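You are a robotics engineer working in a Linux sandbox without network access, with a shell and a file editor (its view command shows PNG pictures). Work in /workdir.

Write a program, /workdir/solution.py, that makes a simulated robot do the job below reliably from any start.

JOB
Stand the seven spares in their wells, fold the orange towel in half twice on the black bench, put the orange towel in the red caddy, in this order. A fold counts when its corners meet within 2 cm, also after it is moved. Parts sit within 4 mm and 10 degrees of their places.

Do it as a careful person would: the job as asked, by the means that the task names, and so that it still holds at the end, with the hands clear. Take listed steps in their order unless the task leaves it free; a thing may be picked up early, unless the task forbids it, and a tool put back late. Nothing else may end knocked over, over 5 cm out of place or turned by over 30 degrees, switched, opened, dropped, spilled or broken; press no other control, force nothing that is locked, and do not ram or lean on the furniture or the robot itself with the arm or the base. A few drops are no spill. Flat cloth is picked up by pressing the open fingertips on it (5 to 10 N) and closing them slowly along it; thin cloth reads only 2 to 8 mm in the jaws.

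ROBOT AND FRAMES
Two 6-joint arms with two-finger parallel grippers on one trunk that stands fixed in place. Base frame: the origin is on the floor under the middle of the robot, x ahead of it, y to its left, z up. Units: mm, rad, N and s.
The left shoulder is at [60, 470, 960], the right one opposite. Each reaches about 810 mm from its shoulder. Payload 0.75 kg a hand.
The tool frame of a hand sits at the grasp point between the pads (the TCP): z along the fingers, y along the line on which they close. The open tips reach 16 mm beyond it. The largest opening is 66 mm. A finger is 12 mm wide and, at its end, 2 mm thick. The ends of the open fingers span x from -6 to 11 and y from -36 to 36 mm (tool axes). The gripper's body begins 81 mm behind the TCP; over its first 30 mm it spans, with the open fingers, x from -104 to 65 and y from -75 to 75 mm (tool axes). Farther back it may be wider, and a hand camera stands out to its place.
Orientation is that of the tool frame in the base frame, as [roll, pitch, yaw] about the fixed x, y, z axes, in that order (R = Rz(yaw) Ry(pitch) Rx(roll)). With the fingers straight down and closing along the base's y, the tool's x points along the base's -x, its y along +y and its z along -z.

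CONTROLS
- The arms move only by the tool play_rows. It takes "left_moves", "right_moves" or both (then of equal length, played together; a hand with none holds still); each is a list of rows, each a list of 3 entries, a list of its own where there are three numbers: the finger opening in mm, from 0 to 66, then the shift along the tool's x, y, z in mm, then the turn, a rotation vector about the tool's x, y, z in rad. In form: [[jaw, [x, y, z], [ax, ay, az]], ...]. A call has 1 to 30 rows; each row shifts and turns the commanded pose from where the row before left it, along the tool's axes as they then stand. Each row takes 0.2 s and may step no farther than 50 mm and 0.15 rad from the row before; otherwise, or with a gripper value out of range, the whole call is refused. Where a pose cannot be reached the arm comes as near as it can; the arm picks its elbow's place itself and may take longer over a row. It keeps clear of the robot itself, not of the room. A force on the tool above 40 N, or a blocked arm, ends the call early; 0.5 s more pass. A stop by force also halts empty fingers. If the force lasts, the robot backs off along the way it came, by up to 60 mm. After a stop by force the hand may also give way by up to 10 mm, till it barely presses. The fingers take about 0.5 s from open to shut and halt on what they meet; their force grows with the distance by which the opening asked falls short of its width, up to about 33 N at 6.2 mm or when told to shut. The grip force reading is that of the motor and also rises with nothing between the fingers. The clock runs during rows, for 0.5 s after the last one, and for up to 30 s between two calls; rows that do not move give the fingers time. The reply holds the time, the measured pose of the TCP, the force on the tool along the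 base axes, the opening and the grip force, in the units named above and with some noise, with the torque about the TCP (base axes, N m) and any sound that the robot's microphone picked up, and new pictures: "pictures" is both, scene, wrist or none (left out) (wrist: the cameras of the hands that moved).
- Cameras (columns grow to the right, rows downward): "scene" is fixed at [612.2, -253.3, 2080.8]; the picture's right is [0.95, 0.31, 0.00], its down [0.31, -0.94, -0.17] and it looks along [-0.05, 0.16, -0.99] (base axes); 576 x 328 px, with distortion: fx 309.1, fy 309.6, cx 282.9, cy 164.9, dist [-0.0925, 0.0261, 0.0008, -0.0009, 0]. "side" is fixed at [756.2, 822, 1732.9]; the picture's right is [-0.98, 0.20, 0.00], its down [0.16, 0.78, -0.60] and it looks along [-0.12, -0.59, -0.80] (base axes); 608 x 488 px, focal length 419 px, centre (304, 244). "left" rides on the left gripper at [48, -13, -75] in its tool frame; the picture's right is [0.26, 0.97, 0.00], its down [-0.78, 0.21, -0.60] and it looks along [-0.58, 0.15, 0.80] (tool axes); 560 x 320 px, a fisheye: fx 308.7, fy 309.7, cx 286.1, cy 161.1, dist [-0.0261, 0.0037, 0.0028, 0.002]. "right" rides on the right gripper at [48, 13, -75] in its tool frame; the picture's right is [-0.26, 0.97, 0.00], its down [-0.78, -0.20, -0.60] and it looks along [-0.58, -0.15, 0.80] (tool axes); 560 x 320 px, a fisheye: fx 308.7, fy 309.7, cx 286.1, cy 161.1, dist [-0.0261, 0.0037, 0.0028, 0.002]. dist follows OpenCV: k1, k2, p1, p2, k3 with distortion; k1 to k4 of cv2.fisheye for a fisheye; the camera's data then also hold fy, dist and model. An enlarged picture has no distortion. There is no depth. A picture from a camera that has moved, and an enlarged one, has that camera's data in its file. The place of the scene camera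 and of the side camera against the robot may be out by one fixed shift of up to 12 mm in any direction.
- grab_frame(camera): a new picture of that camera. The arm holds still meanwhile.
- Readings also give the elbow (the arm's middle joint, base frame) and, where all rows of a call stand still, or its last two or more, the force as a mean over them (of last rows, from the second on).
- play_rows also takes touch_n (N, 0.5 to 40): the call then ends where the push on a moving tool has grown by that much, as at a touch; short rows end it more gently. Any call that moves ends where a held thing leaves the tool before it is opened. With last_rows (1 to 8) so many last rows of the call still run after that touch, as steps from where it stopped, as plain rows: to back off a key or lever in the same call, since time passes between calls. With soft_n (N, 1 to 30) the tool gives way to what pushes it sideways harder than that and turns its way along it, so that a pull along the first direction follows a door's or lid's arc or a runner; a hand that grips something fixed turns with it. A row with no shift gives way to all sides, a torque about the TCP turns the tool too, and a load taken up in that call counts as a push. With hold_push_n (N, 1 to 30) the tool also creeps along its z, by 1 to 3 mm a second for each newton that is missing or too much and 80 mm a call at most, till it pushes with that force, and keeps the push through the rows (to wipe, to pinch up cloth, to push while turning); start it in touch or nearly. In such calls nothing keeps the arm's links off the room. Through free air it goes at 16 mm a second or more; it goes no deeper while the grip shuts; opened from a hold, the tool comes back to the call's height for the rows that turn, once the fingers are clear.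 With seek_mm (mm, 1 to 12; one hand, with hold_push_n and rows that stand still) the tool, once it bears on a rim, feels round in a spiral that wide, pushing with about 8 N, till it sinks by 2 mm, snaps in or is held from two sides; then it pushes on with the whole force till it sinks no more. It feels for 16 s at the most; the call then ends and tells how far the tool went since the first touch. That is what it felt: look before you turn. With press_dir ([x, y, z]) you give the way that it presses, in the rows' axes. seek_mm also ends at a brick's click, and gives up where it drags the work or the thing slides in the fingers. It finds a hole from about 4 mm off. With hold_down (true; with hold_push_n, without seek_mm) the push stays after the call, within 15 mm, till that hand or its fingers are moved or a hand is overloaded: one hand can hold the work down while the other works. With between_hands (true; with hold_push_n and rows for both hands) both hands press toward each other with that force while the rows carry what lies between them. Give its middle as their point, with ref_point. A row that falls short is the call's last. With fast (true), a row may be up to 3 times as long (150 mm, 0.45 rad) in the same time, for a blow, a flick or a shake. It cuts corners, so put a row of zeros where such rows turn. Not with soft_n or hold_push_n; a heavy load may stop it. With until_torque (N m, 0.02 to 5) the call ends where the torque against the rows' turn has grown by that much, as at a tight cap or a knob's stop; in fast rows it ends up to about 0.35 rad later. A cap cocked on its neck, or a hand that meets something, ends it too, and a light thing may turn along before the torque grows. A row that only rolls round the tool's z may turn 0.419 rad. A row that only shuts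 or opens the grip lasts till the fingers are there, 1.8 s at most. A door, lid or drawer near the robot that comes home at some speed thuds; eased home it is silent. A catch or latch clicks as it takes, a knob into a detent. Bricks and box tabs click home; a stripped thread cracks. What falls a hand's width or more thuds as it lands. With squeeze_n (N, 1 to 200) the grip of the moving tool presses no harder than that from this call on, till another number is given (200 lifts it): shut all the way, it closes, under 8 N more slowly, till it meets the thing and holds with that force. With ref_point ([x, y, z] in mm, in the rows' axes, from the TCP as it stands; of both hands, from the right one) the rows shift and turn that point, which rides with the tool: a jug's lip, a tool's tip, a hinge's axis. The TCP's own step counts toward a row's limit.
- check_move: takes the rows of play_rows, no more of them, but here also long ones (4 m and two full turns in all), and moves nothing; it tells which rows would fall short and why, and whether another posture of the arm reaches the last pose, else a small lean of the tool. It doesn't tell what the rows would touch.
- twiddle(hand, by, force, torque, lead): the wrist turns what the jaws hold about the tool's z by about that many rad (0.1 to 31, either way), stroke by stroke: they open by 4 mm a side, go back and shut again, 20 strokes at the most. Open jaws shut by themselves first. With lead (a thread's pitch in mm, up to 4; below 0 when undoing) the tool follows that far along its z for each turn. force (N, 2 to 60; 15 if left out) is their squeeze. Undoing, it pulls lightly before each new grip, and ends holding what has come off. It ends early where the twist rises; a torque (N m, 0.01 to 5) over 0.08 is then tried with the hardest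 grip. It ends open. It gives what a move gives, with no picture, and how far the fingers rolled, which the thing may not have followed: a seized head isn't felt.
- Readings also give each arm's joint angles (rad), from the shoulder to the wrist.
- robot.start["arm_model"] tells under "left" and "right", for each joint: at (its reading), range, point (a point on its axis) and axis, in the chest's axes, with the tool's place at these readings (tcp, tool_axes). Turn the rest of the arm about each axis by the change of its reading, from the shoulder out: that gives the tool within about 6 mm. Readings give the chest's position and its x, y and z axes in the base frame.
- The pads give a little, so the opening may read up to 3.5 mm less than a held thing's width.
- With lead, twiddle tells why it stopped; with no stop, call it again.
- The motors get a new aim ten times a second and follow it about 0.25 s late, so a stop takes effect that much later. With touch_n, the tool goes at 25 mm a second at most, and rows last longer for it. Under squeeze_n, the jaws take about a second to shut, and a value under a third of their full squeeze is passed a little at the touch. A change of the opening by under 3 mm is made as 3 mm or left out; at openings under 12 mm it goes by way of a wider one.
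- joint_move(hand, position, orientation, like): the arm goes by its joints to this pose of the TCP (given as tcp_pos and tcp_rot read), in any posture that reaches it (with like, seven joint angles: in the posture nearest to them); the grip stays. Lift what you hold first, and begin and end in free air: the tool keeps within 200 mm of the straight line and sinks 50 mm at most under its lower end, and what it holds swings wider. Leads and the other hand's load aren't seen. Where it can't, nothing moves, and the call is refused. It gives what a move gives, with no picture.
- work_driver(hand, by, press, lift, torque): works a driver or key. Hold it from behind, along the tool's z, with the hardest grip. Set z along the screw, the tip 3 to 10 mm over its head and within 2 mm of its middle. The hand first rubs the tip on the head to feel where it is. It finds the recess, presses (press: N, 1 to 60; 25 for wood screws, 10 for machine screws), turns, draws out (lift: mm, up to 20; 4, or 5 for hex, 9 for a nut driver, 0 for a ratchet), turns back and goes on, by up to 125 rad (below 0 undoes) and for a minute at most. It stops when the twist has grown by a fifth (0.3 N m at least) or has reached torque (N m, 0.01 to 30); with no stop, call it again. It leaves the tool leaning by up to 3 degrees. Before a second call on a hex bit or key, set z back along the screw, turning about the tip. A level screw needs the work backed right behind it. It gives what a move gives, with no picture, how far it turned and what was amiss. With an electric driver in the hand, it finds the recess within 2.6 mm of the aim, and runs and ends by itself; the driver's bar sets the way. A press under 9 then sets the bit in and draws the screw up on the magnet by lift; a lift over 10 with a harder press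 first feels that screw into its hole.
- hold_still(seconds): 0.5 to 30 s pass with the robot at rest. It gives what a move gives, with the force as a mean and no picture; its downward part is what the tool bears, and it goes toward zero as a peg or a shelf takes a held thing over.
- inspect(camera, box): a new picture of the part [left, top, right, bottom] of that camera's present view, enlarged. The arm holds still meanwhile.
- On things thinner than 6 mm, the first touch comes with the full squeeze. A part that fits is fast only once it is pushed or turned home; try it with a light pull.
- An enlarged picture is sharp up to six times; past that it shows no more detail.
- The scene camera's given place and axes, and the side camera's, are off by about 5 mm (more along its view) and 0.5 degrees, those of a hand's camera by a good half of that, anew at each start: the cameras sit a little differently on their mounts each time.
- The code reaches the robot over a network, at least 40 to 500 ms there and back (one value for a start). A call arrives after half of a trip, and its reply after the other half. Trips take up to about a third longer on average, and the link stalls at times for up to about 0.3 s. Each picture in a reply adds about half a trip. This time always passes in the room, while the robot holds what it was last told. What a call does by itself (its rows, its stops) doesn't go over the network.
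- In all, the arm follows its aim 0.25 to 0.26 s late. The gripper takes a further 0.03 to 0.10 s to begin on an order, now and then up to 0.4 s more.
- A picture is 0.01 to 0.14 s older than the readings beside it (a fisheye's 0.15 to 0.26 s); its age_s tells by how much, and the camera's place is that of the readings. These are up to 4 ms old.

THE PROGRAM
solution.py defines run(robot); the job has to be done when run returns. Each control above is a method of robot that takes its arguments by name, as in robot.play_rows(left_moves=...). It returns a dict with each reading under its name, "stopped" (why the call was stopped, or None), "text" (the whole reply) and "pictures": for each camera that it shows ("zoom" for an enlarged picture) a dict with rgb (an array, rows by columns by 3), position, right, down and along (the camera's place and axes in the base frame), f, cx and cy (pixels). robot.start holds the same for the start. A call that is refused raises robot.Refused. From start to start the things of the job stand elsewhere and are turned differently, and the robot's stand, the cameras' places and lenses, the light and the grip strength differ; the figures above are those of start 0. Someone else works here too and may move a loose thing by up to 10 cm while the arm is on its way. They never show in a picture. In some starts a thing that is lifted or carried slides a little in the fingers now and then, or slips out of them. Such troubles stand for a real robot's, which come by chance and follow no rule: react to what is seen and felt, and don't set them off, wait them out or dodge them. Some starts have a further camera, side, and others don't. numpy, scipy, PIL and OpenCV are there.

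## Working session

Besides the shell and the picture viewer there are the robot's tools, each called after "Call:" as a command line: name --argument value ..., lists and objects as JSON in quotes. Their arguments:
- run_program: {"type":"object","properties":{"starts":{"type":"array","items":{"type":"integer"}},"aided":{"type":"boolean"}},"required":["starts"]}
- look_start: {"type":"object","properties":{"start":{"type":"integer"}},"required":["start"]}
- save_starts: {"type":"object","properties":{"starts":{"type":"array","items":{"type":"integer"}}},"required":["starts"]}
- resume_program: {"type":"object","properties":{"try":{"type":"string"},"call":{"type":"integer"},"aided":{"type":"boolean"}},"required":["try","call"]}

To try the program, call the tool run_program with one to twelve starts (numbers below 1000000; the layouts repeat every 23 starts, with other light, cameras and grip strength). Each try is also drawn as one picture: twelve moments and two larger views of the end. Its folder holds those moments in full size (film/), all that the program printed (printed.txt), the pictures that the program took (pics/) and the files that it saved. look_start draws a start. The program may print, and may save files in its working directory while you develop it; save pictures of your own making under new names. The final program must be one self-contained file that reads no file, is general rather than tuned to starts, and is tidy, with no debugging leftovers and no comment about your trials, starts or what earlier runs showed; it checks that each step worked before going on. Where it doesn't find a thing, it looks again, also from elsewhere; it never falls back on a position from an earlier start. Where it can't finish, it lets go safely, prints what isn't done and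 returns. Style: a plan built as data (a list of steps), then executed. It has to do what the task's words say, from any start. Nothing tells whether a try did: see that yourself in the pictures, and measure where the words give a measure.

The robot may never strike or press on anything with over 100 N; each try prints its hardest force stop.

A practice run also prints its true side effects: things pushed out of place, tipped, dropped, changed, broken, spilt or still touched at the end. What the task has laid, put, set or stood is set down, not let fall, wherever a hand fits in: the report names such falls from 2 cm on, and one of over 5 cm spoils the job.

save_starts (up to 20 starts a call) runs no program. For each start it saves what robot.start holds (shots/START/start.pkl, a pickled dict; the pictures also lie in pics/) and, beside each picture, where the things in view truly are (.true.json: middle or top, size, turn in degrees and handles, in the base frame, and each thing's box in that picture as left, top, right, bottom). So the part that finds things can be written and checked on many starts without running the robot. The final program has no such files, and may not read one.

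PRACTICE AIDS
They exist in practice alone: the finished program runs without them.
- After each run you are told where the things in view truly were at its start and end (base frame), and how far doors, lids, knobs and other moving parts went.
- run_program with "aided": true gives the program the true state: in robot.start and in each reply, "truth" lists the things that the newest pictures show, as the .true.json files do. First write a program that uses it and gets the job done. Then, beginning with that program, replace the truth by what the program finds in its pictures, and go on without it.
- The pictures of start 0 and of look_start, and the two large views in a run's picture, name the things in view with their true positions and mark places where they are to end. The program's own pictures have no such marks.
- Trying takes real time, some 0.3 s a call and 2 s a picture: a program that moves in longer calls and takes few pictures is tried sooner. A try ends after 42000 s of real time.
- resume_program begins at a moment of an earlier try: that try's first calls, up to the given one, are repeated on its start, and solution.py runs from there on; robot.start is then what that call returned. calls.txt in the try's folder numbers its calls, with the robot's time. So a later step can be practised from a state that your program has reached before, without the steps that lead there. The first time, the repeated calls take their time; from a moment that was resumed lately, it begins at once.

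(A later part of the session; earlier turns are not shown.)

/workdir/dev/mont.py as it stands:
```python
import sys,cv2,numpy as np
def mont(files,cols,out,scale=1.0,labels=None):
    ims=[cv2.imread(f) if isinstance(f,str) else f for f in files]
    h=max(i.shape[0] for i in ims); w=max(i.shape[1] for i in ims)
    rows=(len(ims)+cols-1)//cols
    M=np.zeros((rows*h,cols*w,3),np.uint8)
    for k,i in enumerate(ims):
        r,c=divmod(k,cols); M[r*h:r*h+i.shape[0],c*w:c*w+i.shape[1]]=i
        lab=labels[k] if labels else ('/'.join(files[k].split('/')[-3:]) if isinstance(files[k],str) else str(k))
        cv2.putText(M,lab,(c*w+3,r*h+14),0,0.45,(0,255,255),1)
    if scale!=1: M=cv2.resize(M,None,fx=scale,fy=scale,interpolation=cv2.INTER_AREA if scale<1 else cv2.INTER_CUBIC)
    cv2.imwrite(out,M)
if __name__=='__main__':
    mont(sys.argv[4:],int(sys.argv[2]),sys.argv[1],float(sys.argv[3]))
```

```bash
cd /workdir; cat src/38_cloth.py src/88_cloth_handling.py
```

```text
# ---------------------------------------------------------------- the bench and the towel in pictures

BENCH_SIZE = np.array([680.0, 1180.0])
CLOTH = 4.0  # what a layer adds to the height


class Plan:
    """A level grid of points, to see a picture as if from straight above."""

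    def __init__(self, frame, half, step):
        self.frame, self.step, self.low = frame, step, -np.array(half, float)
        x, y = np.meshgrid(*[np.arange(-h, h + step / 2, step) for h in half])
        self.points = frame(np.dstack([x, y, 0 * x]))

    def of(self, view, image):
        pixels = view.pixels(self.points)
        return (sample(image, pixels).T * in_sight(view, pixels, 1).T).T

    def place(self, cells):
        cells = np.reshape(cells, (-1, 2))
        return self.frame(np.column_stack([cells * self.step + self.low, np.zeros(len(cells))]))

    def at(self, image, points):
        return sample(image, (self.frame.inverse()(points)[None, :, :2] - self.low) / self.step)[0]

    def disc(self, radius):
        size = 2 * int(radius / self.step) + 1
        return cv2.getStructuringElement(cv2.MORPH_ELLIPSE, (size, size))


class Outline:
    """Four corners, counterclockwise from the near right one; the long sides are the near and the far one."""

    def __init__(self, corners):
        self.corners = np.array(corners, float)
        self.middle = self.corners.mean(axis=0)
        a, b, c, d = self.corners
        self.along = unit(c + d - a - b)
        self.across = np.cross(self.along, UP)
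        self.length = float((c + d - a - b) @ self.along / 2)
        self.widths = np.array([b - a, c - d]) @ self.across

    @classmethod
    def rectangle(cls, frame, size):
        return cls(frame(np.column_stack([-CORNER_SIGNS * size / 2, np.zeros(4)])))

    @classmethod
    def around(cls, points, away):
        """The least rectangle round the points, with its near side opposite to the direction away."""
        middle, sides, angle = cv2.minAreaRect(points[:, :2].astype(np.float32))
        across = level(math.radians(angle + 90 * (sides[0] > sides[1])))
        frame = Pose(at_height(middle, points[0, 2]), about_z(heading(across * np.sign(across @ away))))
        return cls.rectangle(frame, sorted(sides))

    def sides(self):
        return zip(self.corners, np.roll(self.corners, -1, axis=0))

    def depth(self, points):
        """How far inside the points lie; negative outside."""
        inward = np.cross(UP, unit(np.roll(self.corners, -1, axis=0) - self.corners))
        return np.min(np.asarray(points) @ inward.T - np.sum(self.corners * inward, axis=1), axis=-1)


def largest_blob(mask):
    _, labels, stats, _ = cv2.connectedComponentsWithStats(mask.astype(np.uint8), connectivity=4)
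    return labels == 1 + (np.argmax(stats[1:, cv2.CC_STAT_AREA]) if len(stats) > 1 else 0)


@per_view
def exposure(view):
    """The picture's red and green, as parts of the most that it shows of each."""
    return view.rgb[..., :2] / np.maximum(np.percentile(view.rgb[::3, ::3, :2], 99.8, axis=(0, 1)), 210).astype(np.float32)


@per_view
def orangeness(view):
    """How much of each pixel is the towel's orange, which glare makes a pale yellow, from 0 to 1."""
    r, g, b = np.moveaxis(balanced(view) + 0.12, -1, 0)
    hue, glaring = (g - b) / np.maximum(r - b, 1e-3), exposure(view) > 0.92
    return (ramp((g - b) / g * (1 + 0.6 * glaring.all(axis=2)), 0.06, 0.2) * ramp(hue, 0.22, 0.34)
            * np.maximum(ramp(hue, 0.9, 0.75), glaring[..., 0]))


@per_view
def clothness(view):
    """How much of each pixel is the towel, be it orange, or white by a stripe or by glare."""
    return np.maximum(orangeness(view), ramp(exposure(view).min(axis=2), 0.78, 0.9))


def spot_bench(view, caddy):
    """The bench's top: the rectangle of its size, with the caddy on it, whose sides lie best on edges."""
    light = np.log(view.rgb.astype(np.float32) + 20)
    plain = cv2.erode((redness(view.rgb) < 0.5).astype(np.float32), np.ones((3, 3)), borderValue=0)
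    best = (-np.inf, None)
    for angle in np.radians(np.arange(-20, 20.1, 0.5)):
        plan = Plan(caddy * Pose(R=about_z(angle)), BENCH_SIZE - CADDY_HALF, 5.0)
        picture, usable = plan.of(view, light), cv2.erode(plan.of(view, plain), np.ones((3, 3))) > 0.9
        steps = np.minimum(np.abs(np.gradient(picture, axis=(0, 1))).max(axis=3), 0.07) * usable
        width, depth = (BENCH_SIZE / plan.step).astype(int)
        ends, sides = np.cumsum(steps[0] - steps[1], axis=1), np.cumsum(steps[1] - steps[0], axis=0)
        ends, sides = ends[:, width:] - ends[:, :-width], sides[depth:] - sides[:-depth]
        score = ends[depth:] + ends[:-depth] + sides[:, width:] + sides[:, :-width]
        corner = np.unravel_index(np.argmax(score), score.shape)[::-1]
        middle = plan.place(corner + BENCH_SIZE / 2 / plan.step)[0]
        best = max(best, (score.max(), Pose(middle, plan.frame.R)), key=lambda b: b[0])
    return Outline.rectangle(best[1], BENCH_SIZE)


def cloth_side(view, start, end, thickness, reach):
    """The towel's border near the line from start to end, with the cloth to its left: its two ends, or None."""
    along, middle = unit(end - start), (start + end) / 2
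    outward = np.cross(along, UP)
    height = thickness if (view.pose.p - middle) @ outward < 0 else min(thickness / 3, 5)
    plan = Plan(Pose(middle + UP * height, about_z(heading(outward))), (reach + 4, length(end - start) / 2), 0.5)
    sums = np.cumsum(cv2.blur(plan.of(view, 2 * clothness(view) - 1), (1, 5))[::4], axis=1)
    step = (2 * sums[:, 8:-8] - sums[:, :-16] - sums[:, 16:]) / 16
    clear = step.max(axis=1) > 0.62
    stations, offsets = np.linspace(0, 1, len(step))[clear], np.argmax(step, axis=1)[clear] * 0.5 - reach
    if clear.mean() < 0.25:
        return None
    line = np.array([0, np.median(offsets)])
    for width in (8, 4, 2, 2):
        line = np.polyfit(stations, offsets, 1, w=1 / (1 + ((offsets - np.polyval(line, stations)) / width) ** 2))
    return start + outward * line[1], end + outward * line.sum()


def crossing(first, second):
    (a, b), (c, d) = first, second
    return a + (b - a) * np.cross(c - a, d - c)[2] / np.cross(b - a, d - c)[2]


def spot_towel(view, bench):
    """The outline of the towel, open or folded, in an overview; None if there is none."""
    plan = Plan(Pose(bench.middle + 5 * UP, about_z(heading(bench.across))), BENCH_SIZE / 2 + 20, 2.0)
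    orange, cloth = (cv2.medianBlur((plan.of(view, image * (balanced(view)[..., 0] > 1.15)) > 0.5).astype(np.uint8), 5)
                     for image in (orangeness(view), clothness(view)))
    solid = cv2.morphologyEx(cloth & cv2.dilate(orange, plan.disc(24)), cv2.MORPH_CLOSE, plan.disc(16))
    body = largest_blob(cv2.morphologyEx(solid, cv2.MORPH_OPEN, plan.disc(40)))
    if not body.any() or not solid[body].all():
        return None
    rough = Outline.around(plan.place(np.argwhere(body)[:, ::-1]) - 5 * UP, bench.across + 0.3 * bench.along)
    outline = rough
    for reach in (45, 12):
        sides = [(a + 10 * unit(b - a), b - 10 * unit(b - a)) for a, b in outline.sides()]
        sides = [cloth_side(view, *side, 4e5 / (rough.length * rough.widths[0]), reach) or side for side in sides]
        outline = Outline([crossing(sides[i - 1], sides[i]) for i in range(4)])
    inside, cloth = outline.depth(plan.points) * view.holds(view.pixels(plan.points), 4), largest_blob(solid & cloth | body)
    outline.misfit = float(np.sum(cloth & (inside < -6)) + np.sum(~cloth & (inside > 6))) * plan.step ** 2
    return outline


def border_and_stripe(view, corner, inward, aside, thickness):
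    """How far inward from a corner of the outline the cloth begins, and how far the top layer's first stripe lies."""
    depths = np.arange(-30, 120, 0.5)
    grid = corner + depths[:, None] * inward + np.arange(14, 38, 2)[:, None, None] * aside
    orange = np.median(sample(orangeness(view), view.pixels(grid + UP * 0.6 * thickness)), axis=0)
    pale = np.median(sample(view.rgb[..., 2], view.pixels(grid + UP * 1.2 * thickness)), axis=0)
    border = depths[np.argmin(np.cumsum(orange - 0.5)[depths < 30])]
    band = -ndimage.gaussian_filter1d(pale, 18, order=2) * (np.abs(depths - border - 65) < 35)
    return float(border), float(depths[np.argmax(band)])


def roughness(view, towel, points):
    """How much the shading tells of wrinkles round these points of the open towel."""
    plan = Plan(Pose(towel.middle + 4 * UP, about_z(heading(towel.across))), (150, 225), 2.0)
    plain = cv2.erode((plan.of(view, orangeness(view)) > 0.9).astype(np.float32), plan.disc(6))
    light = plan.of(view, np.log(view.rgb[..., :2].mean(axis=2, dtype=np.float32) + 10))
    fine, broad = (cv2.GaussianBlur(light * plain, (0, 0), blur) / (cv2.GaussianBlur(plain, (0, 0), blur) + 1e-6)
                   for blur in (2, 7))
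    shade = cv2.GaussianBlur(np.abs(fine - broad) * plain, (0, 0), 3)
    return plan.at(cv2.GaussianBlur(cv2.dilate(shade, plan.disc(24)), (0, 0), 4), points) / np.percentile(shade, 99.5)


# ---------------------------------------------------------------- handling cloth

TIP = FINGER_SECTIONS[0, 0]
LEAST_CLOTH, MOST_CLOTH = 1.2, 9.5  # the openings between which the jaws hold one pinch of cloth
PINCH_JAW, PINCH_PUSH, SLIDE_PUSH = 50.0, 9.0, 4.0
SCOOP_ROLL, CLAMP_ROLL, CARRY_ROLL = 0.95, 0.8, 0.1
GRIP_DEPTH, GRIP_INSET = 30.0, 38.0  # how far from a folded towel's end and from its open side the fingertips clamp it


def tips_at(point, facing, roll=0.0, pitch=0.0, aside=0.0):
    """The tool pose with the fingertips at a point, swung to the left of facing by roll and along it by pitch."""
    R = turn(facing * roll) @ hand_axes(heading(facing), facing * pitch)
    return Pose(point - R @ [0, aside, TIP] + UP * 5 * abs(math.sin(pitch)), R)


def first_in_reach(arm, routes):
    """The first of these lists of poses that the arm takes with ease, or else the easiest."""
    routes = list(routes)
    eases = [min(arm.ease(*route), 0.05) for route in routes]
    note("reach", arm.name, int(np.argmax(eases)), max(eases)) if max(eases) < 0.05 else None
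    if max(eases) < -0.05:
        raise Mishap(f"the towel is out of the {arm.name} arm's reach")
    return routes[int(np.argmax(eases))]


def rolled(arm, point, facing, roll):
    """The pose with the fingertips at a point that comes as near to this roll as the arm allows."""
    changes = sorted(np.arange(-1, 1, 0.04), key=abs)
    return first_in_reach(arm, ([tips_at(point, facing, roll + change)] for change in changes))[0]


def end_borders(corners, inward):
    """The two sides at an end of the towel and that end itself, each as a line with the cloth to its left."""
    (near, far), across = corners, unit(corners[1] - corners[0])
    lines = [(near + 100 * inward, near + 8 * inward), (far + 8 * inward, far + 100 * inward),
             (near + 8 * across, far - 8 * across)]
    return [line[::int(np.sign(np.cross(across, inward)[2]))] for line in lines]


def find_end(view, corners, inward, thickness, reach):
    """An end of the towel in a picture: its near and its far corner, given about where they are."""
    edges = [cloth_side(view, *line, thickness, reach) for line in end_borders(corners, inward)]
    if None in edges:
        raise Mishap("the towel isn't where it was seen")
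    found = np.array([crossing(edge, edges[2]) for edge in edges[:2]])
    tag(what="end", corners=found)
    note("end", view.source[0], found[:, :2].ravel(), (found - corners)[:, :2].ravel())
    return found


def end_viewpoint(work, arm, corners, inward):
    """The pose from which the hand's camera sees an end of the towel best: unhidden, from close by and not from one side."""
    lens, middle, things, boxes = work.rig.lens(arm), corners.mean(axis=0), obstacles(work), hand_boxes(arm.jaw)
    lens.hidden = finger_shade(lens, arm.mount, arm.jaw, 6)
    border = np.array([np.linspace(*line, 8) for line in end_borders(corners, inward)])

    def merit(pose):
        lens.pose = pose * arm.mount
        away = lens.pose.p - middle
        if arm.ease(pose) < -0.05 or abs(arm.polar(pose)[5]) > 2.2 or clearance(work, arm, pose, boxes, things) < 24:
            return -np.inf
        gaps = np.arccos(np.max(unit(border - lens.pose.p) @ unit(things - lens.pose.p).T, axis=2)) * length(away)
        seen = np.mean(in_sight(lens, lens.pixels(border), 20) & (gaps > 7), axis=1)
        return (min(arm.ease(pose), 0.05) * 10 + 2 * min(seen.min(), 0.75) + 0.3 * seen.mean() - length(away) / 800
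                - 0.5 * abs(np.cross(inward, away)[2]) / away[2] + work.dither(0.04))

    return max((aimed(arm, middle + height * UP - back * way, middle + ahead * way)
                for way in map(level, heading(inward) + np.arange(20) * math.pi / 10)
                for height in (240, 300) for back in range(20, 300, 50) for ahead in (0, 60, 120)), key=merit)


def sight_end(work, arm, corners, inward, thickness):
    """Looks with the hand's camera where exactly an end of the towel is."""
    rig, arm.jaw = work.rig, OPEN
    rig.park(*[other for other in rig.arms if other is not arm])
    rig.swing(arm, end_viewpoint(work, arm, corners, inward), rest=2)
    return find_end(rig.look(arm), corners, inward, thickness, 16)


def free_pitches(work, point, facing):
    """The pitches at which a hand can press on the cloth at this point and stay clear of the spares."""
    things, boxes = obstacles(work), hand_boxes(OPEN)
    return [0.0, *itertools.takewhile(lambda pitch: box_gap(boxes, tips_at(point, facing, 0, pitch).inverse()(things)) > 0,
                                      np.arange(0.05, 1, 0.05))]


def press_cloth(rig, goals, jaw, push):
    """Presses the fingertips on the cloth at these poses, coming from just above them."""
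    for arm in goals:
        arm.jaw = jaw
    above = {arm: goal.shifted(UP * 18) for arm, goal in goals.items()}
    rig.lines({arm: [pose] for arm, pose in above.items()}, rest=2)
    rig.settle(above, 1.5, 2)
    rig.lines({arm: [arm.goal.shifted(-UP * 16)] for arm in goals}, 40.0, touching=True)
    rig.play({arm: [None] * 8 for arm in goals}, hold_push_n=push, squeeze_n=200)
    note("pressed", [(goal.inverse() * arm.pose).p for arm, goal in goals.items()])


def slide_cloth(work, strokes):
    """Slides the flat cloth under the fingertips; each arm's stroke is a point, the way that the hand faces and a shift."""
    rig = work.rig
    routes = {arm: first_in_reach(arm, ([tips_at(point + part * shift, facing, 0, pitch) for part in (0, 1)]
                                        for pitch in free_pitches(work, point, facing)))
              for arm, (point, facing, shift) in strokes.items()}
    rig.follow({arm: arm.swing_to(arm.raised(route[0], 150)) for arm, route in routes.items()})
    press_cloth(rig, {arm: route[0] for arm, route in routes.items()}, 16.0, SLIDE_PUSH)
    rig.lines({arm: [arm.goal.shifted(route[1].p - route[0].p)] for arm, route in routes.items()}, 40.0, rest=2, touching=True,
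              hold_push_n=SLIDE_PUSH)
    note("slid", [(route[1].inverse() * arm.pose).p for arm, route in routes.items()])
    rig.lines({arm: [arm.pose.shifted(UP * 20), arm.raised(arm.pose, 150)] for arm in routes})


def pinch(work, goals):
    """Presses the open fingertips on the flat cloth at these poses and closes them slowly along it, till each hand holds it."""
    rig, arms = work.rig, list(goals)
    rig.follow({arm: arm.swing_to(arm.raised(goals[arm], 150)) for arm in arms})
    for jaw in (PINCH_JAW, PINCH_JAW + 8, OPEN):
        press_cloth(rig, {arm: goals[arm] for arm in arms}, jaw, PINCH_PUSH)
        jaws = [*np.arange(jaw, 0, -4), 0, 0, 0]
        rig.play({arm: [None] * len(jaws) for arm in arms}, jaws, hold_push_n=PINCH_PUSH)
        rig.grip(arms, 0.0)
        note("pinched", [((goals[arm].inverse() * arm.pose).p, arm.width) for arm in arms])
        rig.lines({arm: [goals[arm].shifted(UP * 20)] for arm in arms}, 50.0)
        arms = [arm for arm in arms if arm.width < LEAST_CLOTH]
        if not arms:
            break
    check_cloth(*goals)


def check_cloth(*arms):
    for arm in arms:
        if arm.width < LEAST_CLOTH:
            raise Mishap(f"the {arm.name} hand has no hold of the towel")
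        arm.least_width = LEAST_CLOTH


def scoop(work, arm, near, far, inward):
    """Slips a finger under the rounded fold at an end of the towel, slides it along that end and clamps all layers.

    Returns the way from the near corner to the fingertips.
    """
    rig, facing, arm.jaw = work.rig, work.towel.across, OPEN
    side, grip = np.sign(np.cross(facing, inward)[2]), near + GRIP_INSET * unit(far - near)
    stops = [far - 7 * facing + depth * inward + height * UP for depth, height in ((-15, 150), (-15, 14), (-15, 3), (18, 0))]
    stops.append(grip + (GRIP_DEPTH - 4) * inward)
    high, low, down, entered, under, clamp = first_in_reach(arm, (
        [tips_at(stop, facing, side * SCOOP_ROLL, pitch, -side * (OPEN / 2 + 1)) for stop in stops]
        + [tips_at(grip + GRIP_DEPTH * inward + 12 * UP, facing, side * CLAMP_ROLL, pitch, -side * 3)]
        for pitch in sorted(np.arange(-0.48, 0.5, 0.04), key=abs)))
    rig.swing(arm, high)
    rig.line(arm, low)
    rig.line(arm, arm.goal.nudged(down.minus(arm.pose)), 40.0, touching=True)
    rig.press(arm, 2, 6)
    note("scoop down", arm.pose.p - down.p)
    rig.line(arm, arm.goal.shifted(at_height(entered.p - arm.pose.p, 0)), 50.0, touching=True, **arm.bearing_down(2))
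    note("entered", arm.pose.p - entered.p)
    rig.lines({arm: [under.shifted(UP * 3 - 14 * facing - 12 * inward), under.shifted(UP * 3)]}, 60.0, touching=True)
    note("scoop in", arm.pose.p - under.p)
    border = cloth_side(rig.look(arm), *(near + 34 * inward, near + 6 * inward)[::int(side)], 2 * CLOTH, 14)
    dragged = min((border[1] - near) @ facing, 3) if border else 0
    note("dragged", dragged)
    start, parts = arm.goal, np.minimum(np.arange(1, 11) / 8, 1)
    rig.play({arm: [arm.command(start.toward(clamp, min(1.1 * part, 1))) for part in parts]}, list(OPEN * (1 - parts)),
             squeeze_n=200)
    note("clamped", arm.pose.p - clamp.p, arm.width)
    peek(work, arm)
    check_cloth(arm)
    return at_height(arm.pose(TIP * UP) - near - dragged * facing, 0)


def poke(work, arm, point, facing, start, end):
    """Moves the shut fingertips from start to end and back; each is a distance ahead of a point and a height over it."""
    rig, arm.jaw = work.rig, 0.0
    high, first, last = first_in_reach(arm, (
        [tips_at(point + ahead * facing + height * UP, facing, 0, pitch) for ahead, height in ((start[0], 130), start, end)]
        for pitch in np.arange(0.1, 0.8, 0.04)))
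    rig.swing(arm, high)
    rig.line(arm, first, 80.0)
    rig.line(arm, arm.goal.nudged(last.minus(arm.pose)), 25.0, rest=2, touching=True)
    note("squared", end, arm.pose.p - last.p)
    peek(work, arm)
    rig.lines({arm: [first, high]})
```

```bash
cd /workdir; cat src/80_scene.py src/95_plan.py; cat dev/pq.py; ls runs/088_start277/pics | tail -12
```

```text
# ---------------------------------------------------------------- the workplace

class Workplace:
    """What is known of the bench and the things on it."""

    def __init__(self, robot):
        self.rig = Rig(robot)
        self.survey, self.arms = self.rig.survey, self.rig.arms
        self.caddy_key = self.top = self.towel = self.roughness = None
        self.spares, self.seated = {}, set()
        self.verified = set()  # the spares that were told from the others from close by
        self.misses, self.bad_spots = [], []
        self.hop = self.held = self.as_taken = None
        self.attempt, self.dice = 0, np.random.default_rng(0)
        self.hem = self.lower_end = None  # from the top layer's end to its stripe; where the lower layers end

    @property
    def bench(self):
        return self.survey.bench

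    @property
    def caddy(self):
        return self.survey.landmark(self.caddy_key)

    def dither(self, size):
        """Nothing at a step's first try, and something of about this size at later ones, so that they differ."""
        return self.dice.uniform(-size, size) * min(self.attempt, 3)


def caddy_corners(pose):
    return pose(np.column_stack([CORNER_SIGNS * CADDY_HALF, np.full(4, CADDY_RIM / 2)]))


def find_caddy(work):
    """Finds the caddy, and by it the bench's height, from overhead."""
    rig = work.rig
    for _ in range(3):
        rig.park(*rig.arms)
        for rough in spot_caddy(rig.look())[:3]:
            view = rig.zoom(caddy_corners(rough), margin=30)
            ray = np.append(unit(rough.p - view.pose.p), np.zeros(3))
            fit = fit_caddy(view, rough, np.column_stack([loose(6, 6, 0, 0.01, 0.03), 40 * ray]))
            if fit.score > 0.45 - 0.02 * len(work.seated):
                work.caddy_key = work.survey.new_landmark(fit.pose)
                work.survey.add(work.caddy_key, fit)
                return
    raise Unfinished("the red caddy was not found")


def check_caddy(work):
    """Looks from overhead whether the caddy is still in its place, and finds it anew if not."""
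    work.rig.park(*work.rig.arms)
    fit = Fit(work.rig.zoom(caddy_corners(work.caddy), margin=30), caddy_edges, work.caddy, loose(3, 3, spin=0.01))
    if fit.score < 0.25 or fit.strain > 1.5:
        note("caddy moved", fit.score, fit.strain)
        find_caddy(work)


def find_bench(work):
    """Finds the bench's top, which arms reach it, and the towel on it."""
    work.top = spot_bench(work.rig.look(), work.caddy)
    work.arms = [arm for arm in work.rig.arms if work.top.depth(arm.link.shoulder) > -600]
    find_towel(work)


def find_towel(work):
    """Finds the towel's outline from overhead, and how wrinkled it is where."""
    rig = work.rig
    for _ in range(3):
        rig.park(*rig.arms)
        work.top = Outline([at_height(corner, work.bench) for corner in work.top.corners])
        rough = spot_towel(rig.look(), work.top)
        if rough:
            view = rig.zoom(rough.corners, margin=60)
            work.towel = towel = spot_towel(view, work.top) or rough
            work.roughness = lambda points: roughness(view, towel, points)
            tag(what="towel", corners=towel.corners)
            note("towel", towel.corners[:, :2].ravel(), towel.length, towel.widths, towel.misfit)
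            return view
    raise Unfinished("the orange towel was not found")


def sight_caddy(work, view):
    """Fits the caddy in a picture and, where that works, improves the calibration by it."""
    fit = fit_caddy(view, work.caddy, work.survey.freedom(view, work.caddy.p, work.caddy_key))
    good = fit.score > 0.45 and fit.share > 0.12 and fit.strain < 6
    note("caddy", view.source[0], fit.score, fit.share, fit.strain, good)
    if good:
        work.survey.add(work.caddy_key, fit)
    return good


def aimed(arm, eye, target, roll=0.0):
    """The tool pose that puts the hand's camera at eye with the target showing between the fingertips."""
    sight = arm.mount.R @ unit([0.0, -0.2, 1.0])
    wanted = unit(target - eye)
    R = hand_axes(heading(wanted))
    axis = np.cross(R @ sight, wanted)
    R = turn(wanted * roll) @ turn(unit(axis) * math.asin(length(axis))) @ R
    return Pose(eye - R @ arm.mount.p, R)


def calibration_pose(work, arm, target, steepest):
    """The reachable view of a target that tells most about the arm, or else the one that looks down most steeply."""
    survey, bearing = work.survey, heading(target - arm.link.shoulder)
    best = (-np.inf, None)
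    for swing, radius, height, roll in itertools.product(
            (-0.9, -0.45, 0, 0.45, 0.9), (220, 330, 440, 540), (230, 320, 410), (-0.7, 0, 0.7)):
        eye = at_height(arm.link.shoulder + radius * level(bearing + swing), work.bench + height)
        pose = aimed(arm, eye, target, roll)
        steepness = height / length(target - eye)
        if arm.ease(pose) < 0.1 or steepness < 0.38 or not in_free_air(work, arm, pose):
            continue
        slope = survey.slope((arm.name, arm.link.inverse(pose), arm.mount), eye)[:, :survey.blocks["mount", "scene"].start]
        spread = slope @ survey.spread[:slope.shape[1], :slope.shape[1]] @ slope.T
        gain = np.linalg.slogdet(spread + survey.JITTER)[1] - length(target - eye) / 500
        best = max(best, (min(steepness, 0.85) - abs(roll) - abs(swing) if steepest else gain, pose), key=lambda b: b[0])
    return best[1]


def in_free_air(work, arm, pose):
    """Whether a hand at this pose is well clear of the bench's things, the robot's stand and the other arm's rest."""
    others = [other.rest_pose().p for other in work.rig.arms if other is not arm]
    over_stand = pose.p[0] < 260 and abs(pose.p[1]) < 700
    return (pose.p[2] > work.bench + (200 if over_stand else 145) and length((pose.p - others[0])[:2]) > 330
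            and length((pose.p - arm.link.shoulder)[:2]) > 200)


def calibrate(work, arm, count=6):
    """Looks at the caddy from several sides to learn the arm's joint offsets and its camera's mount."""
    rig, views, good = work.rig, [], 0
    while good < count and len(views) < count + 4:
        target = work.caddy([0, 60 - 7 * len(views), RACK_TOP])
        with contextlib.suppress(Mishap):
            rig.swing(arm, calibration_pose(work, arm, target, steepest=not views), rest=2)
        far = length(arm.pose.p - target) > 400
        views.append(rig.zoom(caddy_corners(work.caddy), arm, 40 if good else 90) if far else rig.look(arm))
        good += sight_caddy(work, views[-1])
    if sum(sight_caddy(work, work.survey.withdraw(view)) for view in views) < 4:
        raise Mishap(f"the {arm.name} hand's camera can't make out the caddy")


def calibrate_arms(work):
    check_caddy(work)
    for arm in sorted(work.arms, key=lambda arm: arm.radius(work.caddy.p)):
        calibrate(work, arm)
        work.rig.park(arm)


# ---------------------------------------------------------------- the plan

TRIES = 10
Step = collections.namedtuple("Step", "what action arguments", defaults=[()])

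PLAN = [
    Step("find the red caddy", find_caddy),
    Step("find the bench and the towel", find_bench),
    Step("calibrate the arms by the caddy", calibrate_arms),
    *[Step(f"stand the {name} in its well", seat_spare, (name,)) for name in SPARES],
    Step("check that all spares stand in their wells", check_seats),
    Step("fold the towel in half along its length", fold_along),
    Step("fold the towel in half across", fold_across),
    Step("square the towel's corners", square_corners, (10, 10, 11)),
    Step("put the towel in the caddy", stow_towel),
    Step("square the towel's corners in the caddy", square_corners, (14.7, 14.7)),
    Step("check that the spares still stand in their wells", check_spares_stayed),
]


def free_hands(work):
    """Puts down what is held, opens the hands and lifts them clear."""
    holding = [arm for arm in work.arms if arm.least_width]
    if holding and work.held:
        lay_aside(work)
    elif holding:
        lower_towel(work, holding)
    work.held = None
    for arm in work.arms:
        if arm.jaw < arm.width + 3:
            work.rig.grip([arm], min(max(arm.width + 2 * FINGER_GAP, 30), OPEN), 2)
    for arm in work.arms:
        rise(work, arm)


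def carry_out(work, step):
    """Does a step; after a mishap, frees the hands and tries it again."""
    for work.attempt in range(TRIES):
        try:
            if work.attempt:
                free_hands(work)
            return step.action(work, *step.arguments)
        except (Mishap, ValueError, cv2.error, work.rig.robot.Refused) as mishap:
            note("MISHAP", step.what, mishap)
            print(f"While trying to {step.what}: {mishap}")
    raise Unfinished(f"it went wrong {TRIES} times")


def run(robot):
    work = Workplace(robot)
    for index, step in enumerate(PLAN):
        try:
            carry_out(work, step)
        except Unfinished as reason:
            with contextlib.suppress(Unfinished, Mishap, robot.Refused):
                free_hands(work)
                work.rig.park(*work.rig.arms)
            print(f"Stopped: {reason}. Not done: {'; '.join(step.what for step in PLAN[index:])}.")
            return
    print("The job is done.")


"""pq.py run:start:regex:firstcall:lastcall ... : raw pictures of a run by call number"""
from lib import *
ims=[];lab=[]
for a in sys.argv[1:]:
    run,s,pat,lo,hi=a.split(':')
    for f in sorted(glob.glob(rundir(run,s)+'/pics/*.png')):
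        b=os.path.basename(f)
        if re.search(pat,b) and int(lo)<=int(b.split('_')[0])<=int(hi):
            im=cv2.imread(f); k=min(400/im.shape[1],280/im.shape[0]); ims.append(cv2.resize(im,None,fx=k,fy=k,interpolation=cv2.INTER_AREA)); lab.append(s+' '+b[:-4])
print(len(ims)); mont(ims,4,'/workdir/view/a.png',labels=lab)
554_scene.json
554_scene.png
555_zoom.json
555_zoom.png
558_scene.json
558_scene.png
559_zoom.json
559_zoom.png
562_scene.json
562_scene.png
563_zoom.json
563_zoom.png
```

```bash
cd /workdir/dev; cat h6.py; python3 pq.py '88:277:zoom:520:563'; python3 - <<'E'
import cv2
im=cv2.imread('/workdir/runs/088_start277/pics/563_zoom.png'); print(im.shape); cv2.imwrite('/workdir/view/b.png',im)
E
```

```text
from lib import *
import types
ims=[]
for s,ns in ((251,(227,231,236,251)),(259,(214,218))):
    st,T=shot(s); rig=Rig(types.SimpleNamespace(start=st)); arm=rig.arms[0]; S=SPARES['thermostat carton']; held=None
    for n in ns:
        f=glob.glob(rundir(83,s)+'/pics/%03d_*.png'%n)[0]; p=json.load(open(f[:-3]+'json')); p=p['camera'] if isinstance(p.get('camera'),dict) else p; p['rgb']=cv2.imread(f)[...,::-1].copy(); v=View(p); v.hidden=None; v.source=("left",)
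        tool=v.pose*arm.mount.inverse()
        def slid(slide,tilt,pivot=Pose(),k=1):
            anchor=(tool*pivot*Pose(R=turn([0,tilt,0]))*pivot.inverse()*held).shifted(-UP*slide)
            freedom=k*carried(anchor.p-tool.p)@in_axes(tool.R)@np.diag([2.0,1.5,1.5,0.015,0.035,0.03])
            try: return fit_spare(v,S,anchor,freedom)
            except cv2.error: return types.SimpleNamespace(likeness=0)
        if held is None:
            F=[]
            for g,c in grasps(S,Pose()):
                held=g.inverse(); F.append(slid(0,0,k=2))
            b=max(F,key=lambda f:f.likeness); held=tool.inverse()*b.pose; print(s,n,b.likeness); f0=b
        else:
            F=[slid(s_,t) for s_ in (0,6,12,19,26,33,-6,-12) for t in (0,-.12,.12)]+[slid(s_,t) for s_ in (0,7) for t in np.arange(-1.5,1.6,.15)]+[slid(s_,t,Pose(held.p)) for s_ in (0,7) for t in np.arange(-.6,.65,.1)]
            f0=F[0]; o=np.argsort([-f.likeness for f in F])[:4]; b=F[o[0]]
            print(s,n,'l0 %.2f s %.2f'%(f0.likeness,f0.score),[(i,round(F[i].likeness,2),round(F[i].share,2),round(length(F[i].pose.minus(f0.pose)[3:]),2)) for i in o.tolist()])
        im=None; print("     foot",b.pose.p,"axis",b.pose.R[:,2],"tool",tool.p,tool.R[:,2],"ease %.2f"%arm.ease(tool),arm.link.inverse(tool))
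        for f,c in ((f0,(0,255,0)),(b,(255,0,255))): im=draw(v,f.pose(S.edges(f.pose.inverse()(v.pose.p))[0]),c,im)
        ims.append(im)
mont(ims,3,'/workdir/view/a.png')
10
(326, 576, 3)
```

View /workdir/view/b.png

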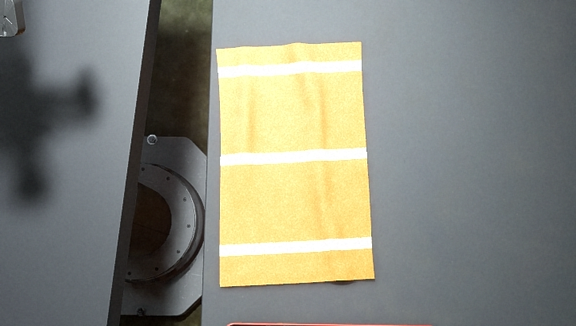

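```bash
cd /workdir/dev; cat lib.py | head -60; ls ../runs/088_start277; grep -n "towel" ../runs/088_start277/*.txt | head -5 | cut -c1-400
```

```text
import glob,pickle,json,sys,os
sys.path.insert(0,'/workdir/dev')
for _f in sorted(glob.glob('/workdir/src/*.py')): exec(compile(open(_f).read(),_f,'exec'))
from mont import mont
np.set_printoptions(precision=2,suppress=True,linewidth=170)
def dec(p):
    p=dict(p)
    if p['rgb'].ndim<3: p['rgb']=cv2.imdecode(p['rgb'],1)[...,::-1]
    return p
def rundir(run,s=None): return glob.glob(f'/workdir/runs/{int(run):03d}_'+('*' if s is None else f'start{s}'))[0]
def load(run,s=None): return pickle.load(open(rundir(run,s)+'/log.pkl','rb'))
def wr(n,rgb): cv2.imwrite('/workdir/view/'+n,np.ascontiguousarray(rgb[...,::-1]) if rgb.ndim==3 else rgb)
def rpose(d,h): return Pose(d[h+'_tcp_pos'],Rotation.from_euler('xyz',d[h+'_tcp_rot']).as_matrix())
def truths(L):
    T={}
    for n,k,o in L[:6]:
        for t in o.get('truth',[]): T.setdefault(t['name']+('T' if 'top' in t else ''),t)
    return T
def tcaddy(T):
    c=T['red caddyT']; return Pose(c['top'],about_z(np.radians(c['yaw']+90)))*Pose([0,36,-4])
def draw(v,P,col=(0,255,0),im=None,sc=1):
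    if im is None: im=cv2.resize(v.rgb[...,::-1],None,fx=sc,fy=sc,interpolation=cv2.INTER_CUBIC)
    for p in v.pixels(P):
        q=np.round((p+.5)*sc-.5).astype(int)
        if 0<=q[0]<im.shape[1] and 0<=q[1]<im.shape[0]: im[q[1]:q[1]+1+(sc<2),q[0]:q[0]+1+(sc<2)]=col
    return im
def note(*a): print(*a)
TN={'grease pot':'grease pot','descaler bottle':'small descaler bottle','thermostat carton':'yellow thermostat carton','drain valve':'drain valve','anode rod':'anode rod','sealant stick':'sealant stick','lamp carton':'blue lamp carton'}
def tspare(T,n):
    t=T[TN[n]]; return Pose(t['centre'][:2]+[t['foot_top_z'][0]],about_z(np.radians(t['yaw']+90)))
def lview(o):
    v=View(dec(list(o['pictures'].values())[0])); v.pose=Pose(*o['vpose']); v.source=(o['arm'] or 'scene',None,None)
    if o['arm']: v.hidden=finger_shade(v,Pose(*o['tool']).inverse()*v.pose,o['width'],2.5)
    return v
def shot(s):
    T={}
    for c in('scene','side','left','right'):
        f=f'/workdir/shots/{s}/pics/000_{c}.true.json'
        if os.path.exists(f):
            for t in json.load(open(f))['things']: T.setdefault(t['name']+('T' if 'top' in t else ''),t)
    return pickle.load(open(f'/workdir/shots/{s}/start.pkl','rb')),T
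D26=[23,25,26,28,30,31,33,35,36,38]
def otruth(o): return {t['name']+('T' if 'top' in t else ''):t for t in o.get('truth',[])}
def gauge(L):
    """true frame -> program's frame, by the caddy"""
    C=[o for n,k,o in L if 'caddy' in o][0]['caddy']; T=truths(L); t=tcaddy(T); return Pose(C[0]-t.p)
def starts(run): return sorted(int(d.split('start')[-1]) for d in glob.glob(f'/workdir/runs/{int(run):03d}_*'))
def numbered(L):
    n=-1
    for nm,k,o in L:
        n+=nm!='check_move'; yield n,nm,k,o
def crop(v,P,size=160,im=None,pad=50):
    px=v.pixels(P); w=int(min(np.ptp(px,axis=0).max()+pad,400))
    return cv2.resize(cv2.getRectSubPix(v.rgb[...,::-1].copy() if im is None else im,(w,w),tuple(map(float,np.clip((px.max(0)+px.min(0))/2,0,v.size-1)))),(size,size),interpolation=cv2.INTER_AREA)
def mosaics(L):
    grp=[]
    for n,nm,k,o in numbered(L+[('end',{},{})]):
        if nm=='inspect' and k['camera']=='scene' and o.get('what') in(None,'tile') and o.get('bench'): grp.append(o)
        elif grp:
            T={}
calls.txt
film
film.png
pics
printed.txt
solution.py
../runs/088_start277/printed.txt:1:While trying to fold the towel in half along its length: the towel doesn't lie flat
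../runs/088_start277/printed.txt:2:While trying to fold the towel in half along its length: the towel doesn't lie flat
../runs/088_start277/printed.txt:3:While trying to fold the towel in half along its length: the towel doesn't lie flat
../runs/088_start277/printed.txt:4:While trying to fold the towel in half along its length: the towel doesn't lie flat
../runs/088_start277/printed.txt:5:While trying to fold the towel in half along its length: the towel doesn't lie flat
```

```bash
cd /workdir; cat src/70_rig.py
```

```text
# ---------------------------------------------------------------- moving and looking

HANDS = ("left", "right")
OPEN = 66.0
FINGERS_DOWN = np.diag([-1.0, 1.0, -1.0])


class Unfinished(Exception):
    """A step can't be completed."""


class Mishap(Exception):
    """A move went otherwise than planned; the step may be tried again after a new look."""


def hand_axes(facing, lean=(0.0, 0.0, 0.0)):
    """Fingers down with the camera looking along the heading facing, then leaned so that the tips swing along lean."""
    return turn(np.cross(lean, UP)) @ about_z(facing) @ FINGERS_DOWN


class Arm:
    """One arm's state. Poses are true ones, save aim, which is the pose last commanded."""

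    def __init__(self, name, link, survey):
        self.name, self.link, self.survey = name, link, survey
        self.jaw, self.aim, self.trim = OPEN, None, np.zeros(6)
        self.least_width = None  # the opening under which what it holds is lost
        self.sag = np.array([0.011, 0.055, 0.009])
        self.doubt = np.diag([0, 0, 0, 0, 0, 0, 0.003, 0.015, 0.002]) ** 2

    def read(self, reply):
        self.read_pose = Pose(reply[self.name + "_tcp_pos"],
                              Rotation.from_euler("xyz", reply[self.name + "_tcp_rot"]).as_matrix())
        self.q = self.link.inverse(self.read_pose)
        self.width = reply[self.name + "_width"]
        self.force = np.array(reply.get(self.name + "_mean force", reply[self.name + "_contact_force"]))

    @property
    def offsets(self):
        return self.survey["joints", self.name]

    @property
    def pose(self):
        return self.link.forward(self.q + self.offsets).shifted(self.survey["base", self.name])

    def joints_for(self, pose):
        """What the joints read when the tool truly stands at this pose."""
        return self.link.inverse(pose.shifted(-self.survey["base", self.name])) - self.offsets

    def loads(self, q):
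        """How far each of the sag's terms lets the joints hang below their command."""
        loads = np.zeros((6, 3))
        loads[1, :2] = 1.0, length((self.link.chain(q)[1][4] - self.link.shoulder)[:2]) / 1000 - 0.4
        loads[2, 2] = math.sin(q[1] + q[2])
        return loads

    def stiction(self, q):
        """By how much each joint trails its command, in rad; the shoulder's friction grows with its load."""
        return np.array([4, max(11 + 30 * self.loads(q)[1, 1], 6), 5, 1.5, 1.5, 3.5]) / 1000

    def droop(self, q):
        return self.loads(q) @ self.sag

    def command(self, pose):
        q = self.joints_for(pose)
        return q - self.droop(q)

    @property
    def goal(self):
        """The true pose that the present command asks for."""
        q = self.link.inverse(self.aim) - self.trim
        return self.link.forward(q + self.droop(q) + self.offsets).shifted(self.survey["base", self.name])

    def row(self, q, jaw):
        """The row that takes the command to these joint angles and this opening; None keeps either as it is."""
        step = np.zeros(6) if q is None else (self.aim.inverse() * self.link.forward(q)).minus(Pose())
        step /= max(1, length(step[:3]) / 49, length(step[3:]) / 0.145)
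        self.aim = self.aim * Pose().nudged(step)
        if jaw is not None:
            self.jaw, self.least_width = float(np.clip(jaw, 0, OPEN)), None
        return [self.jaw, np.round(step[:3], 4).tolist(), np.round(step[3:], 6).tolist()]

    def forget_aim(self):
        """Guesses the command from the readings, after the robot has changed it by itself."""
        self.aim, self.trim = self.link.forward(self.q - self.droop(self.q)), np.zeros(6)
        self.doubt = block_diag(np.diag([12, 12, 12, 0.025, 0.025, 0.025]) ** 2, self.doubt[6:, 6:])

    def forget_depth(self, way):
        """Guesses from the readings how far the robot has moved the command along this way in order to press."""
        self.aim = self.aim.shifted(way * ((self.pose.p - self.goal.p) @ way))
        self.doubt[:3, :3] += np.outer(way, way) * 8 ** 2 + np.eye(3)

    def learn_aim(self):
        """With the hand at rest in free air, corrects the command and the sag by the readings."""
        q = self.link.inverse(self.aim) - self.trim
        jacobian = self.link.jacobian(q)
        slope = np.column_stack([np.eye(6), jacobian @ self.loads(q)])
        noise = jacobian * (0.004 + 0.5 * (self.stiction(q) - np.abs(self.trim)))
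        gain = self.doubt @ slope.T @ np.linalg.inv(slope @ self.doubt @ slope.T + noise @ noise.T)
        step = gain @ jacobian @ (self.q - q - self.droop(q))
        self.aim, self.sag = self.aim.nudged(step[:6]), self.sag + step[6:]
        self.doubt = self.doubt - gain @ slope @ self.doubt

    def bearing_down(self, force):
        """The options under which the hand keeps pushing straight down."""
        return {"hold_push_n": force, "press_dir": (-self.aim.R[2]).tolist()}

    def ease(self, *poses):
        return min(self.link.ease(pose) for pose in poses)

    def radius(self, points):
        return np.linalg.norm((np.asarray(points) - self.link.shoulder)[..., :2], axis=-1)

    def outward(self, point):
        return unit(at_height(np.asarray(point) - self.link.shoulder, 0))

    def polar(self, pose):
        """A pose as bearing, radius and height round the waist, with the hand's lean and spin against that bearing."""
        away = pose.p - self.link.shoulder
        R = about_z(-heading(away)) @ pose.R
        axis = np.cross(-UP, R[:, 2])
        swing = unit(axis) * math.atan2(length(axis), -R[2, 2])
        return np.array([heading(away), length(away[:2]), pose.p[2], swing[0], swing[1],
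                         heading(-(turn(-swing) @ R)[:, 0])])

    def from_polar(self, polar):
        bearing, radius, z, swing_x, swing_y, spin = polar
        return Pose(at_height(self.link.shoulder + radius * level(bearing), z),
                    about_z(bearing) @ turn([swing_x, swing_y, 0]) @ about_z(spin) @ FINGERS_DOWN)

    def line_to(self, *stops):
        poses = [self.goal, *stops]

        def path(s):
            leg = min(int(s * len(stops)), len(stops) - 1)
            return poses[leg].toward(poses[leg + 1], s * len(stops) - leg)
        return path

    def swing_to(self, *stops):
        polars = np.array([self.polar(pose) for pose in (self.goal, *stops)])
        return lambda s: self.from_polar([np.interp(s * len(stops), range(len(polars)), part) for part in polars.T])

    def raised(self, pose, by):
        """The pose lifted, and drawn in as far as the arm's reach asks."""
        pose = pose.shifted(UP * by)
        wrist = pose.p - self.link.hand * pose.R[:, 2] - self.link.shoulder
        excess = length(wrist[:2]) - math.sqrt((self.link.span - 10) ** 2 - wrist[2] ** 2)
        return pose.shifted(-max(excess, 0) * unit(at_height(wrist, 0)))

    def rest_pose(self):
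        """Folded over the robot's own stand, out of the overhead camera's way."""
        return self.from_polar([-math.copysign(1.45, self.link.shoulder[1]), 230, self.link.shoulder[2] + 70, 0, 0, 0])


class Rig:
    """The robot's controls, in calibrated terms."""

    def __init__(self, robot):
        self.robot, start = robot, robot.start
        links = {hand: Linkage(start["arm_model"][hand], start["chest position"]) for hand in HANDS}
        self.survey = Survey(links)
        self.arms = [Arm(hand, links[hand], self.survey) for hand in HANDS]
        self.lenses = {name: View(picture) for name, picture in start["pictures"].items()}
        self.read(start)
        for arm in self.arms:
            arm.forget_aim()
            arm.mount = arm.read_pose.inverse() * self.lenses[arm.name].pose

    def read(self, reply):
        self.reply = reply
        for arm in self.arms:
            arm.read(reply)

    def play(self, commands, jaws=None, **options):
        """Plays lists of joint commands, one list per arm, with a list of openings for all."""
        first, count = 0, len(next(iter(commands.values())))
        jaws = [None] * count if jaws is None else jaws
        while first < count:
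            part = slice(first, first + 30)
            moves = {arm.name + "_moves": list(map(arm.row, joints[part], jaws[part])) for arm, joints in commands.items()}
            self.read(self.robot.play_rows(**moves, **options))
            stopped = self.reply["stopped"]
            if "hold_push_n" not in options and any(length(arm.goal.p - arm.pose.p) > 50 for arm in commands):
                stopped = stopped or "the arm did not follow"
            if stopped:
                note("STOPPED", stopped[:90], [arm.width for arm in commands])
            for arm in commands:
                if stopped or "out of reach" in self.reply["text"]:
                    arm.forget_aim()
                elif "hold_push_n" in options:
                    arm.forget_depth(arm.aim.R @ options.get("press_dir", UP))
            for arm in commands:
                if arm.least_width and arm.width < arm.least_width:
                    arm.least_width = None
                    raise Mishap(f"the {arm.name} hand lost its hold")
            if stopped and "held thing" not in stopped:
                raise Mishap(stopped)
            first += int(re.search(r"row (\d+)", stopped + " row 30")[1]) if stopped else 30

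    def follow(self, paths, speed=200.0, rest=1, touching=False, **options):
        """Moves arms together along paths, each a function from 0..1 to true poses, easing in and out."""
        marks = np.linspace(0, 1, 41)
        cost = np.full(40, 1e-6)
        for path in paths.values():
            poses = [path(s) for s in marks]
            steps = np.array([b.minus(a) for a, b in zip(poses, poses[1:])])
            cost = np.maximum.reduce([cost, np.linalg.norm(steps[:, :3], axis=1) / (0.2 * speed),
                                      np.linalg.norm(steps[:, 3:], axis=1) / min(0.125, speed / 1000)])
        total = np.append(0, np.cumsum(cost))
        count = int(math.ceil(total[-1])) + 2
        pace = np.minimum(1, np.minimum(np.arange(count) + 1, count - np.arange(count)) / 3)
        stations = np.interp(np.cumsum(pace) / pace.sum() * total[-1], total, marks)
        commands = {}
        for arm, path in paths.items():
            before, commands[arm] = arm.command(path(0)), []
            for s in stations:
                q = arm.command(path(s))
                slack = arm.stiction(q)
                arm.trim, before = np.clip(arm.trim + 300 * slack * (q - before), -slack, slack), q
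                commands[arm].append(q + arm.trim)
            commands[arm] += commands[arm][-1:] * rest
        self.play(commands, **options)
        if not touching:
            for arm in paths:
                arm.learn_aim()

    def line(self, arm, pose, speed=120.0, **options):
        self.follow({arm: arm.line_to(pose)}, speed, **options)

    def lines(self, routes, speed=90.0, **options):
        self.follow({arm: arm.line_to(*poses) for arm, poses in routes.items()}, speed, **options)

    def swing(self, arm, pose, speed=210.0, **options):
        self.follow({arm: arm.swing_to(pose)}, speed, **options)

    def settle(self, goals, within=1.5, tries=4):
        """Corrects the commands till each arm stands at its goal."""
        for _ in range(tries):
            errors = {arm: goal.minus(arm.pose) for arm, goal in goals.items()}
            paths = {arm: arm.line_to(arm.goal.nudged(0.8 * error)) for arm, error in errors.items()
                     if length(error * [1, 1, 0.5, 40, 40, 40]) > within}
            if not paths:
                return
            self.follow(paths, 60.0)

    def grip(self, arms, jaw, rows=3, **options):
        self.play({arm: [None] * rows for arm in arms}, [jaw] * rows, **options)

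    def press(self, arm, force, rows):
        """Lets the hand creep straight down till it pushes with this force."""
        self.play({arm: [None] * rows}, **arm.bearing_down(force))

    def park(self, *arms):
        """Draws arms up and in, then round to their rest."""
        paths = {}
        for arm in arms:
            rest = arm.rest_pose()
            if length(arm.pose.p - rest.p) > 40:
                paths[arm] = arm.swing_to(arm.from_polar([arm.polar(arm.goal)[0], *arm.polar(rest)[1:]]), rest)
        if paths:
            self.follow(paths, 210.0, rest=0)

    def calibrated(self, view, arm):
        """Gives a picture its camera's true pose and, for a hand's camera, the fingers' shade."""
        view.source = (arm.name, arm.q, arm.mount) if arm else ("scene", None, self.lenses["scene"].pose)
        self.survey.refresh(view)
        if arm:
            view.hidden = finger_shade(view, arm.pose.inverse() * view.pose, arm.width, 2.5)
        return view

    def look(self, arm=None):
        """A new picture from an arm's camera, or from the overhead one."""
        name = arm.name if arm else "scene"
        reply = self.robot.grab_frame(camera=name)
        return self.with_pose(View(reply["pictures"][name]), arm)

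    def with_pose(self, view, arm):
        if arm:
            arm.q = arm.link.inverse(view.pose * arm.mount.inverse())
        return self.calibrated(view, arm)

    def enlarged(self, middle, half, arm=None):
        name = arm.name if arm else "scene"
        size = self.lenses[name].size
        middle = np.clip(middle, 0, size)
        box = np.concatenate([np.maximum(middle - half, 0), np.minimum(middle + half, size)])
        reply = self.robot.inspect(camera=name, box=[int(round(v)) for v in box])
        return self.with_pose(View(reply["pictures"]["zoom"]), arm)

    def lens(self, arm=None):
        """A camera's whole view from where it now stands, to reckon with; its picture is an old one."""
        return self.calibrated(copy.copy(self.lenses[arm.name if arm else "scene"]), arm)

    def zoom(self, points, arm=None, margin=15.0):
        """An enlarged picture that takes in these points."""
        wide = self.lens(arm)
        pixels = wide.pixels(np.atleast_2d(points))
        pad = margin * wide.focal[0] / length(np.mean(np.atleast_2d(points), axis=0) - wide.pose.p)
        half = np.maximum(np.ptp(pixels, axis=0) / 2 + pad, wide.size / 12)
        return self.enlarged((pixels.min(axis=0) + pixels.max(axis=0)) / 2, half, arm)

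    def overview(self, points):
        """A sharp overhead picture of these points, stitched from enlarged tiles."""
        wide = self.lens()
        pixels = np.clip(wide.pixels(points), 0, wide.size)
        half, rim = wide.size / [12, 8.6], 5
        counts = np.ceil((np.ptp(pixels, axis=0) + 1) / (2 * (half - rim)))
        low = (pixels.min(axis=0) + pixels.max(axis=0)) / 2 - counts * (half - rim)
        tiles = np.unique((pixels - low) // (2 * (half - rim)), axis=0)
        return stitched([self.enlarged(low + (2 * tile + 1) * (half - rim), half) for tile in tiles])
```

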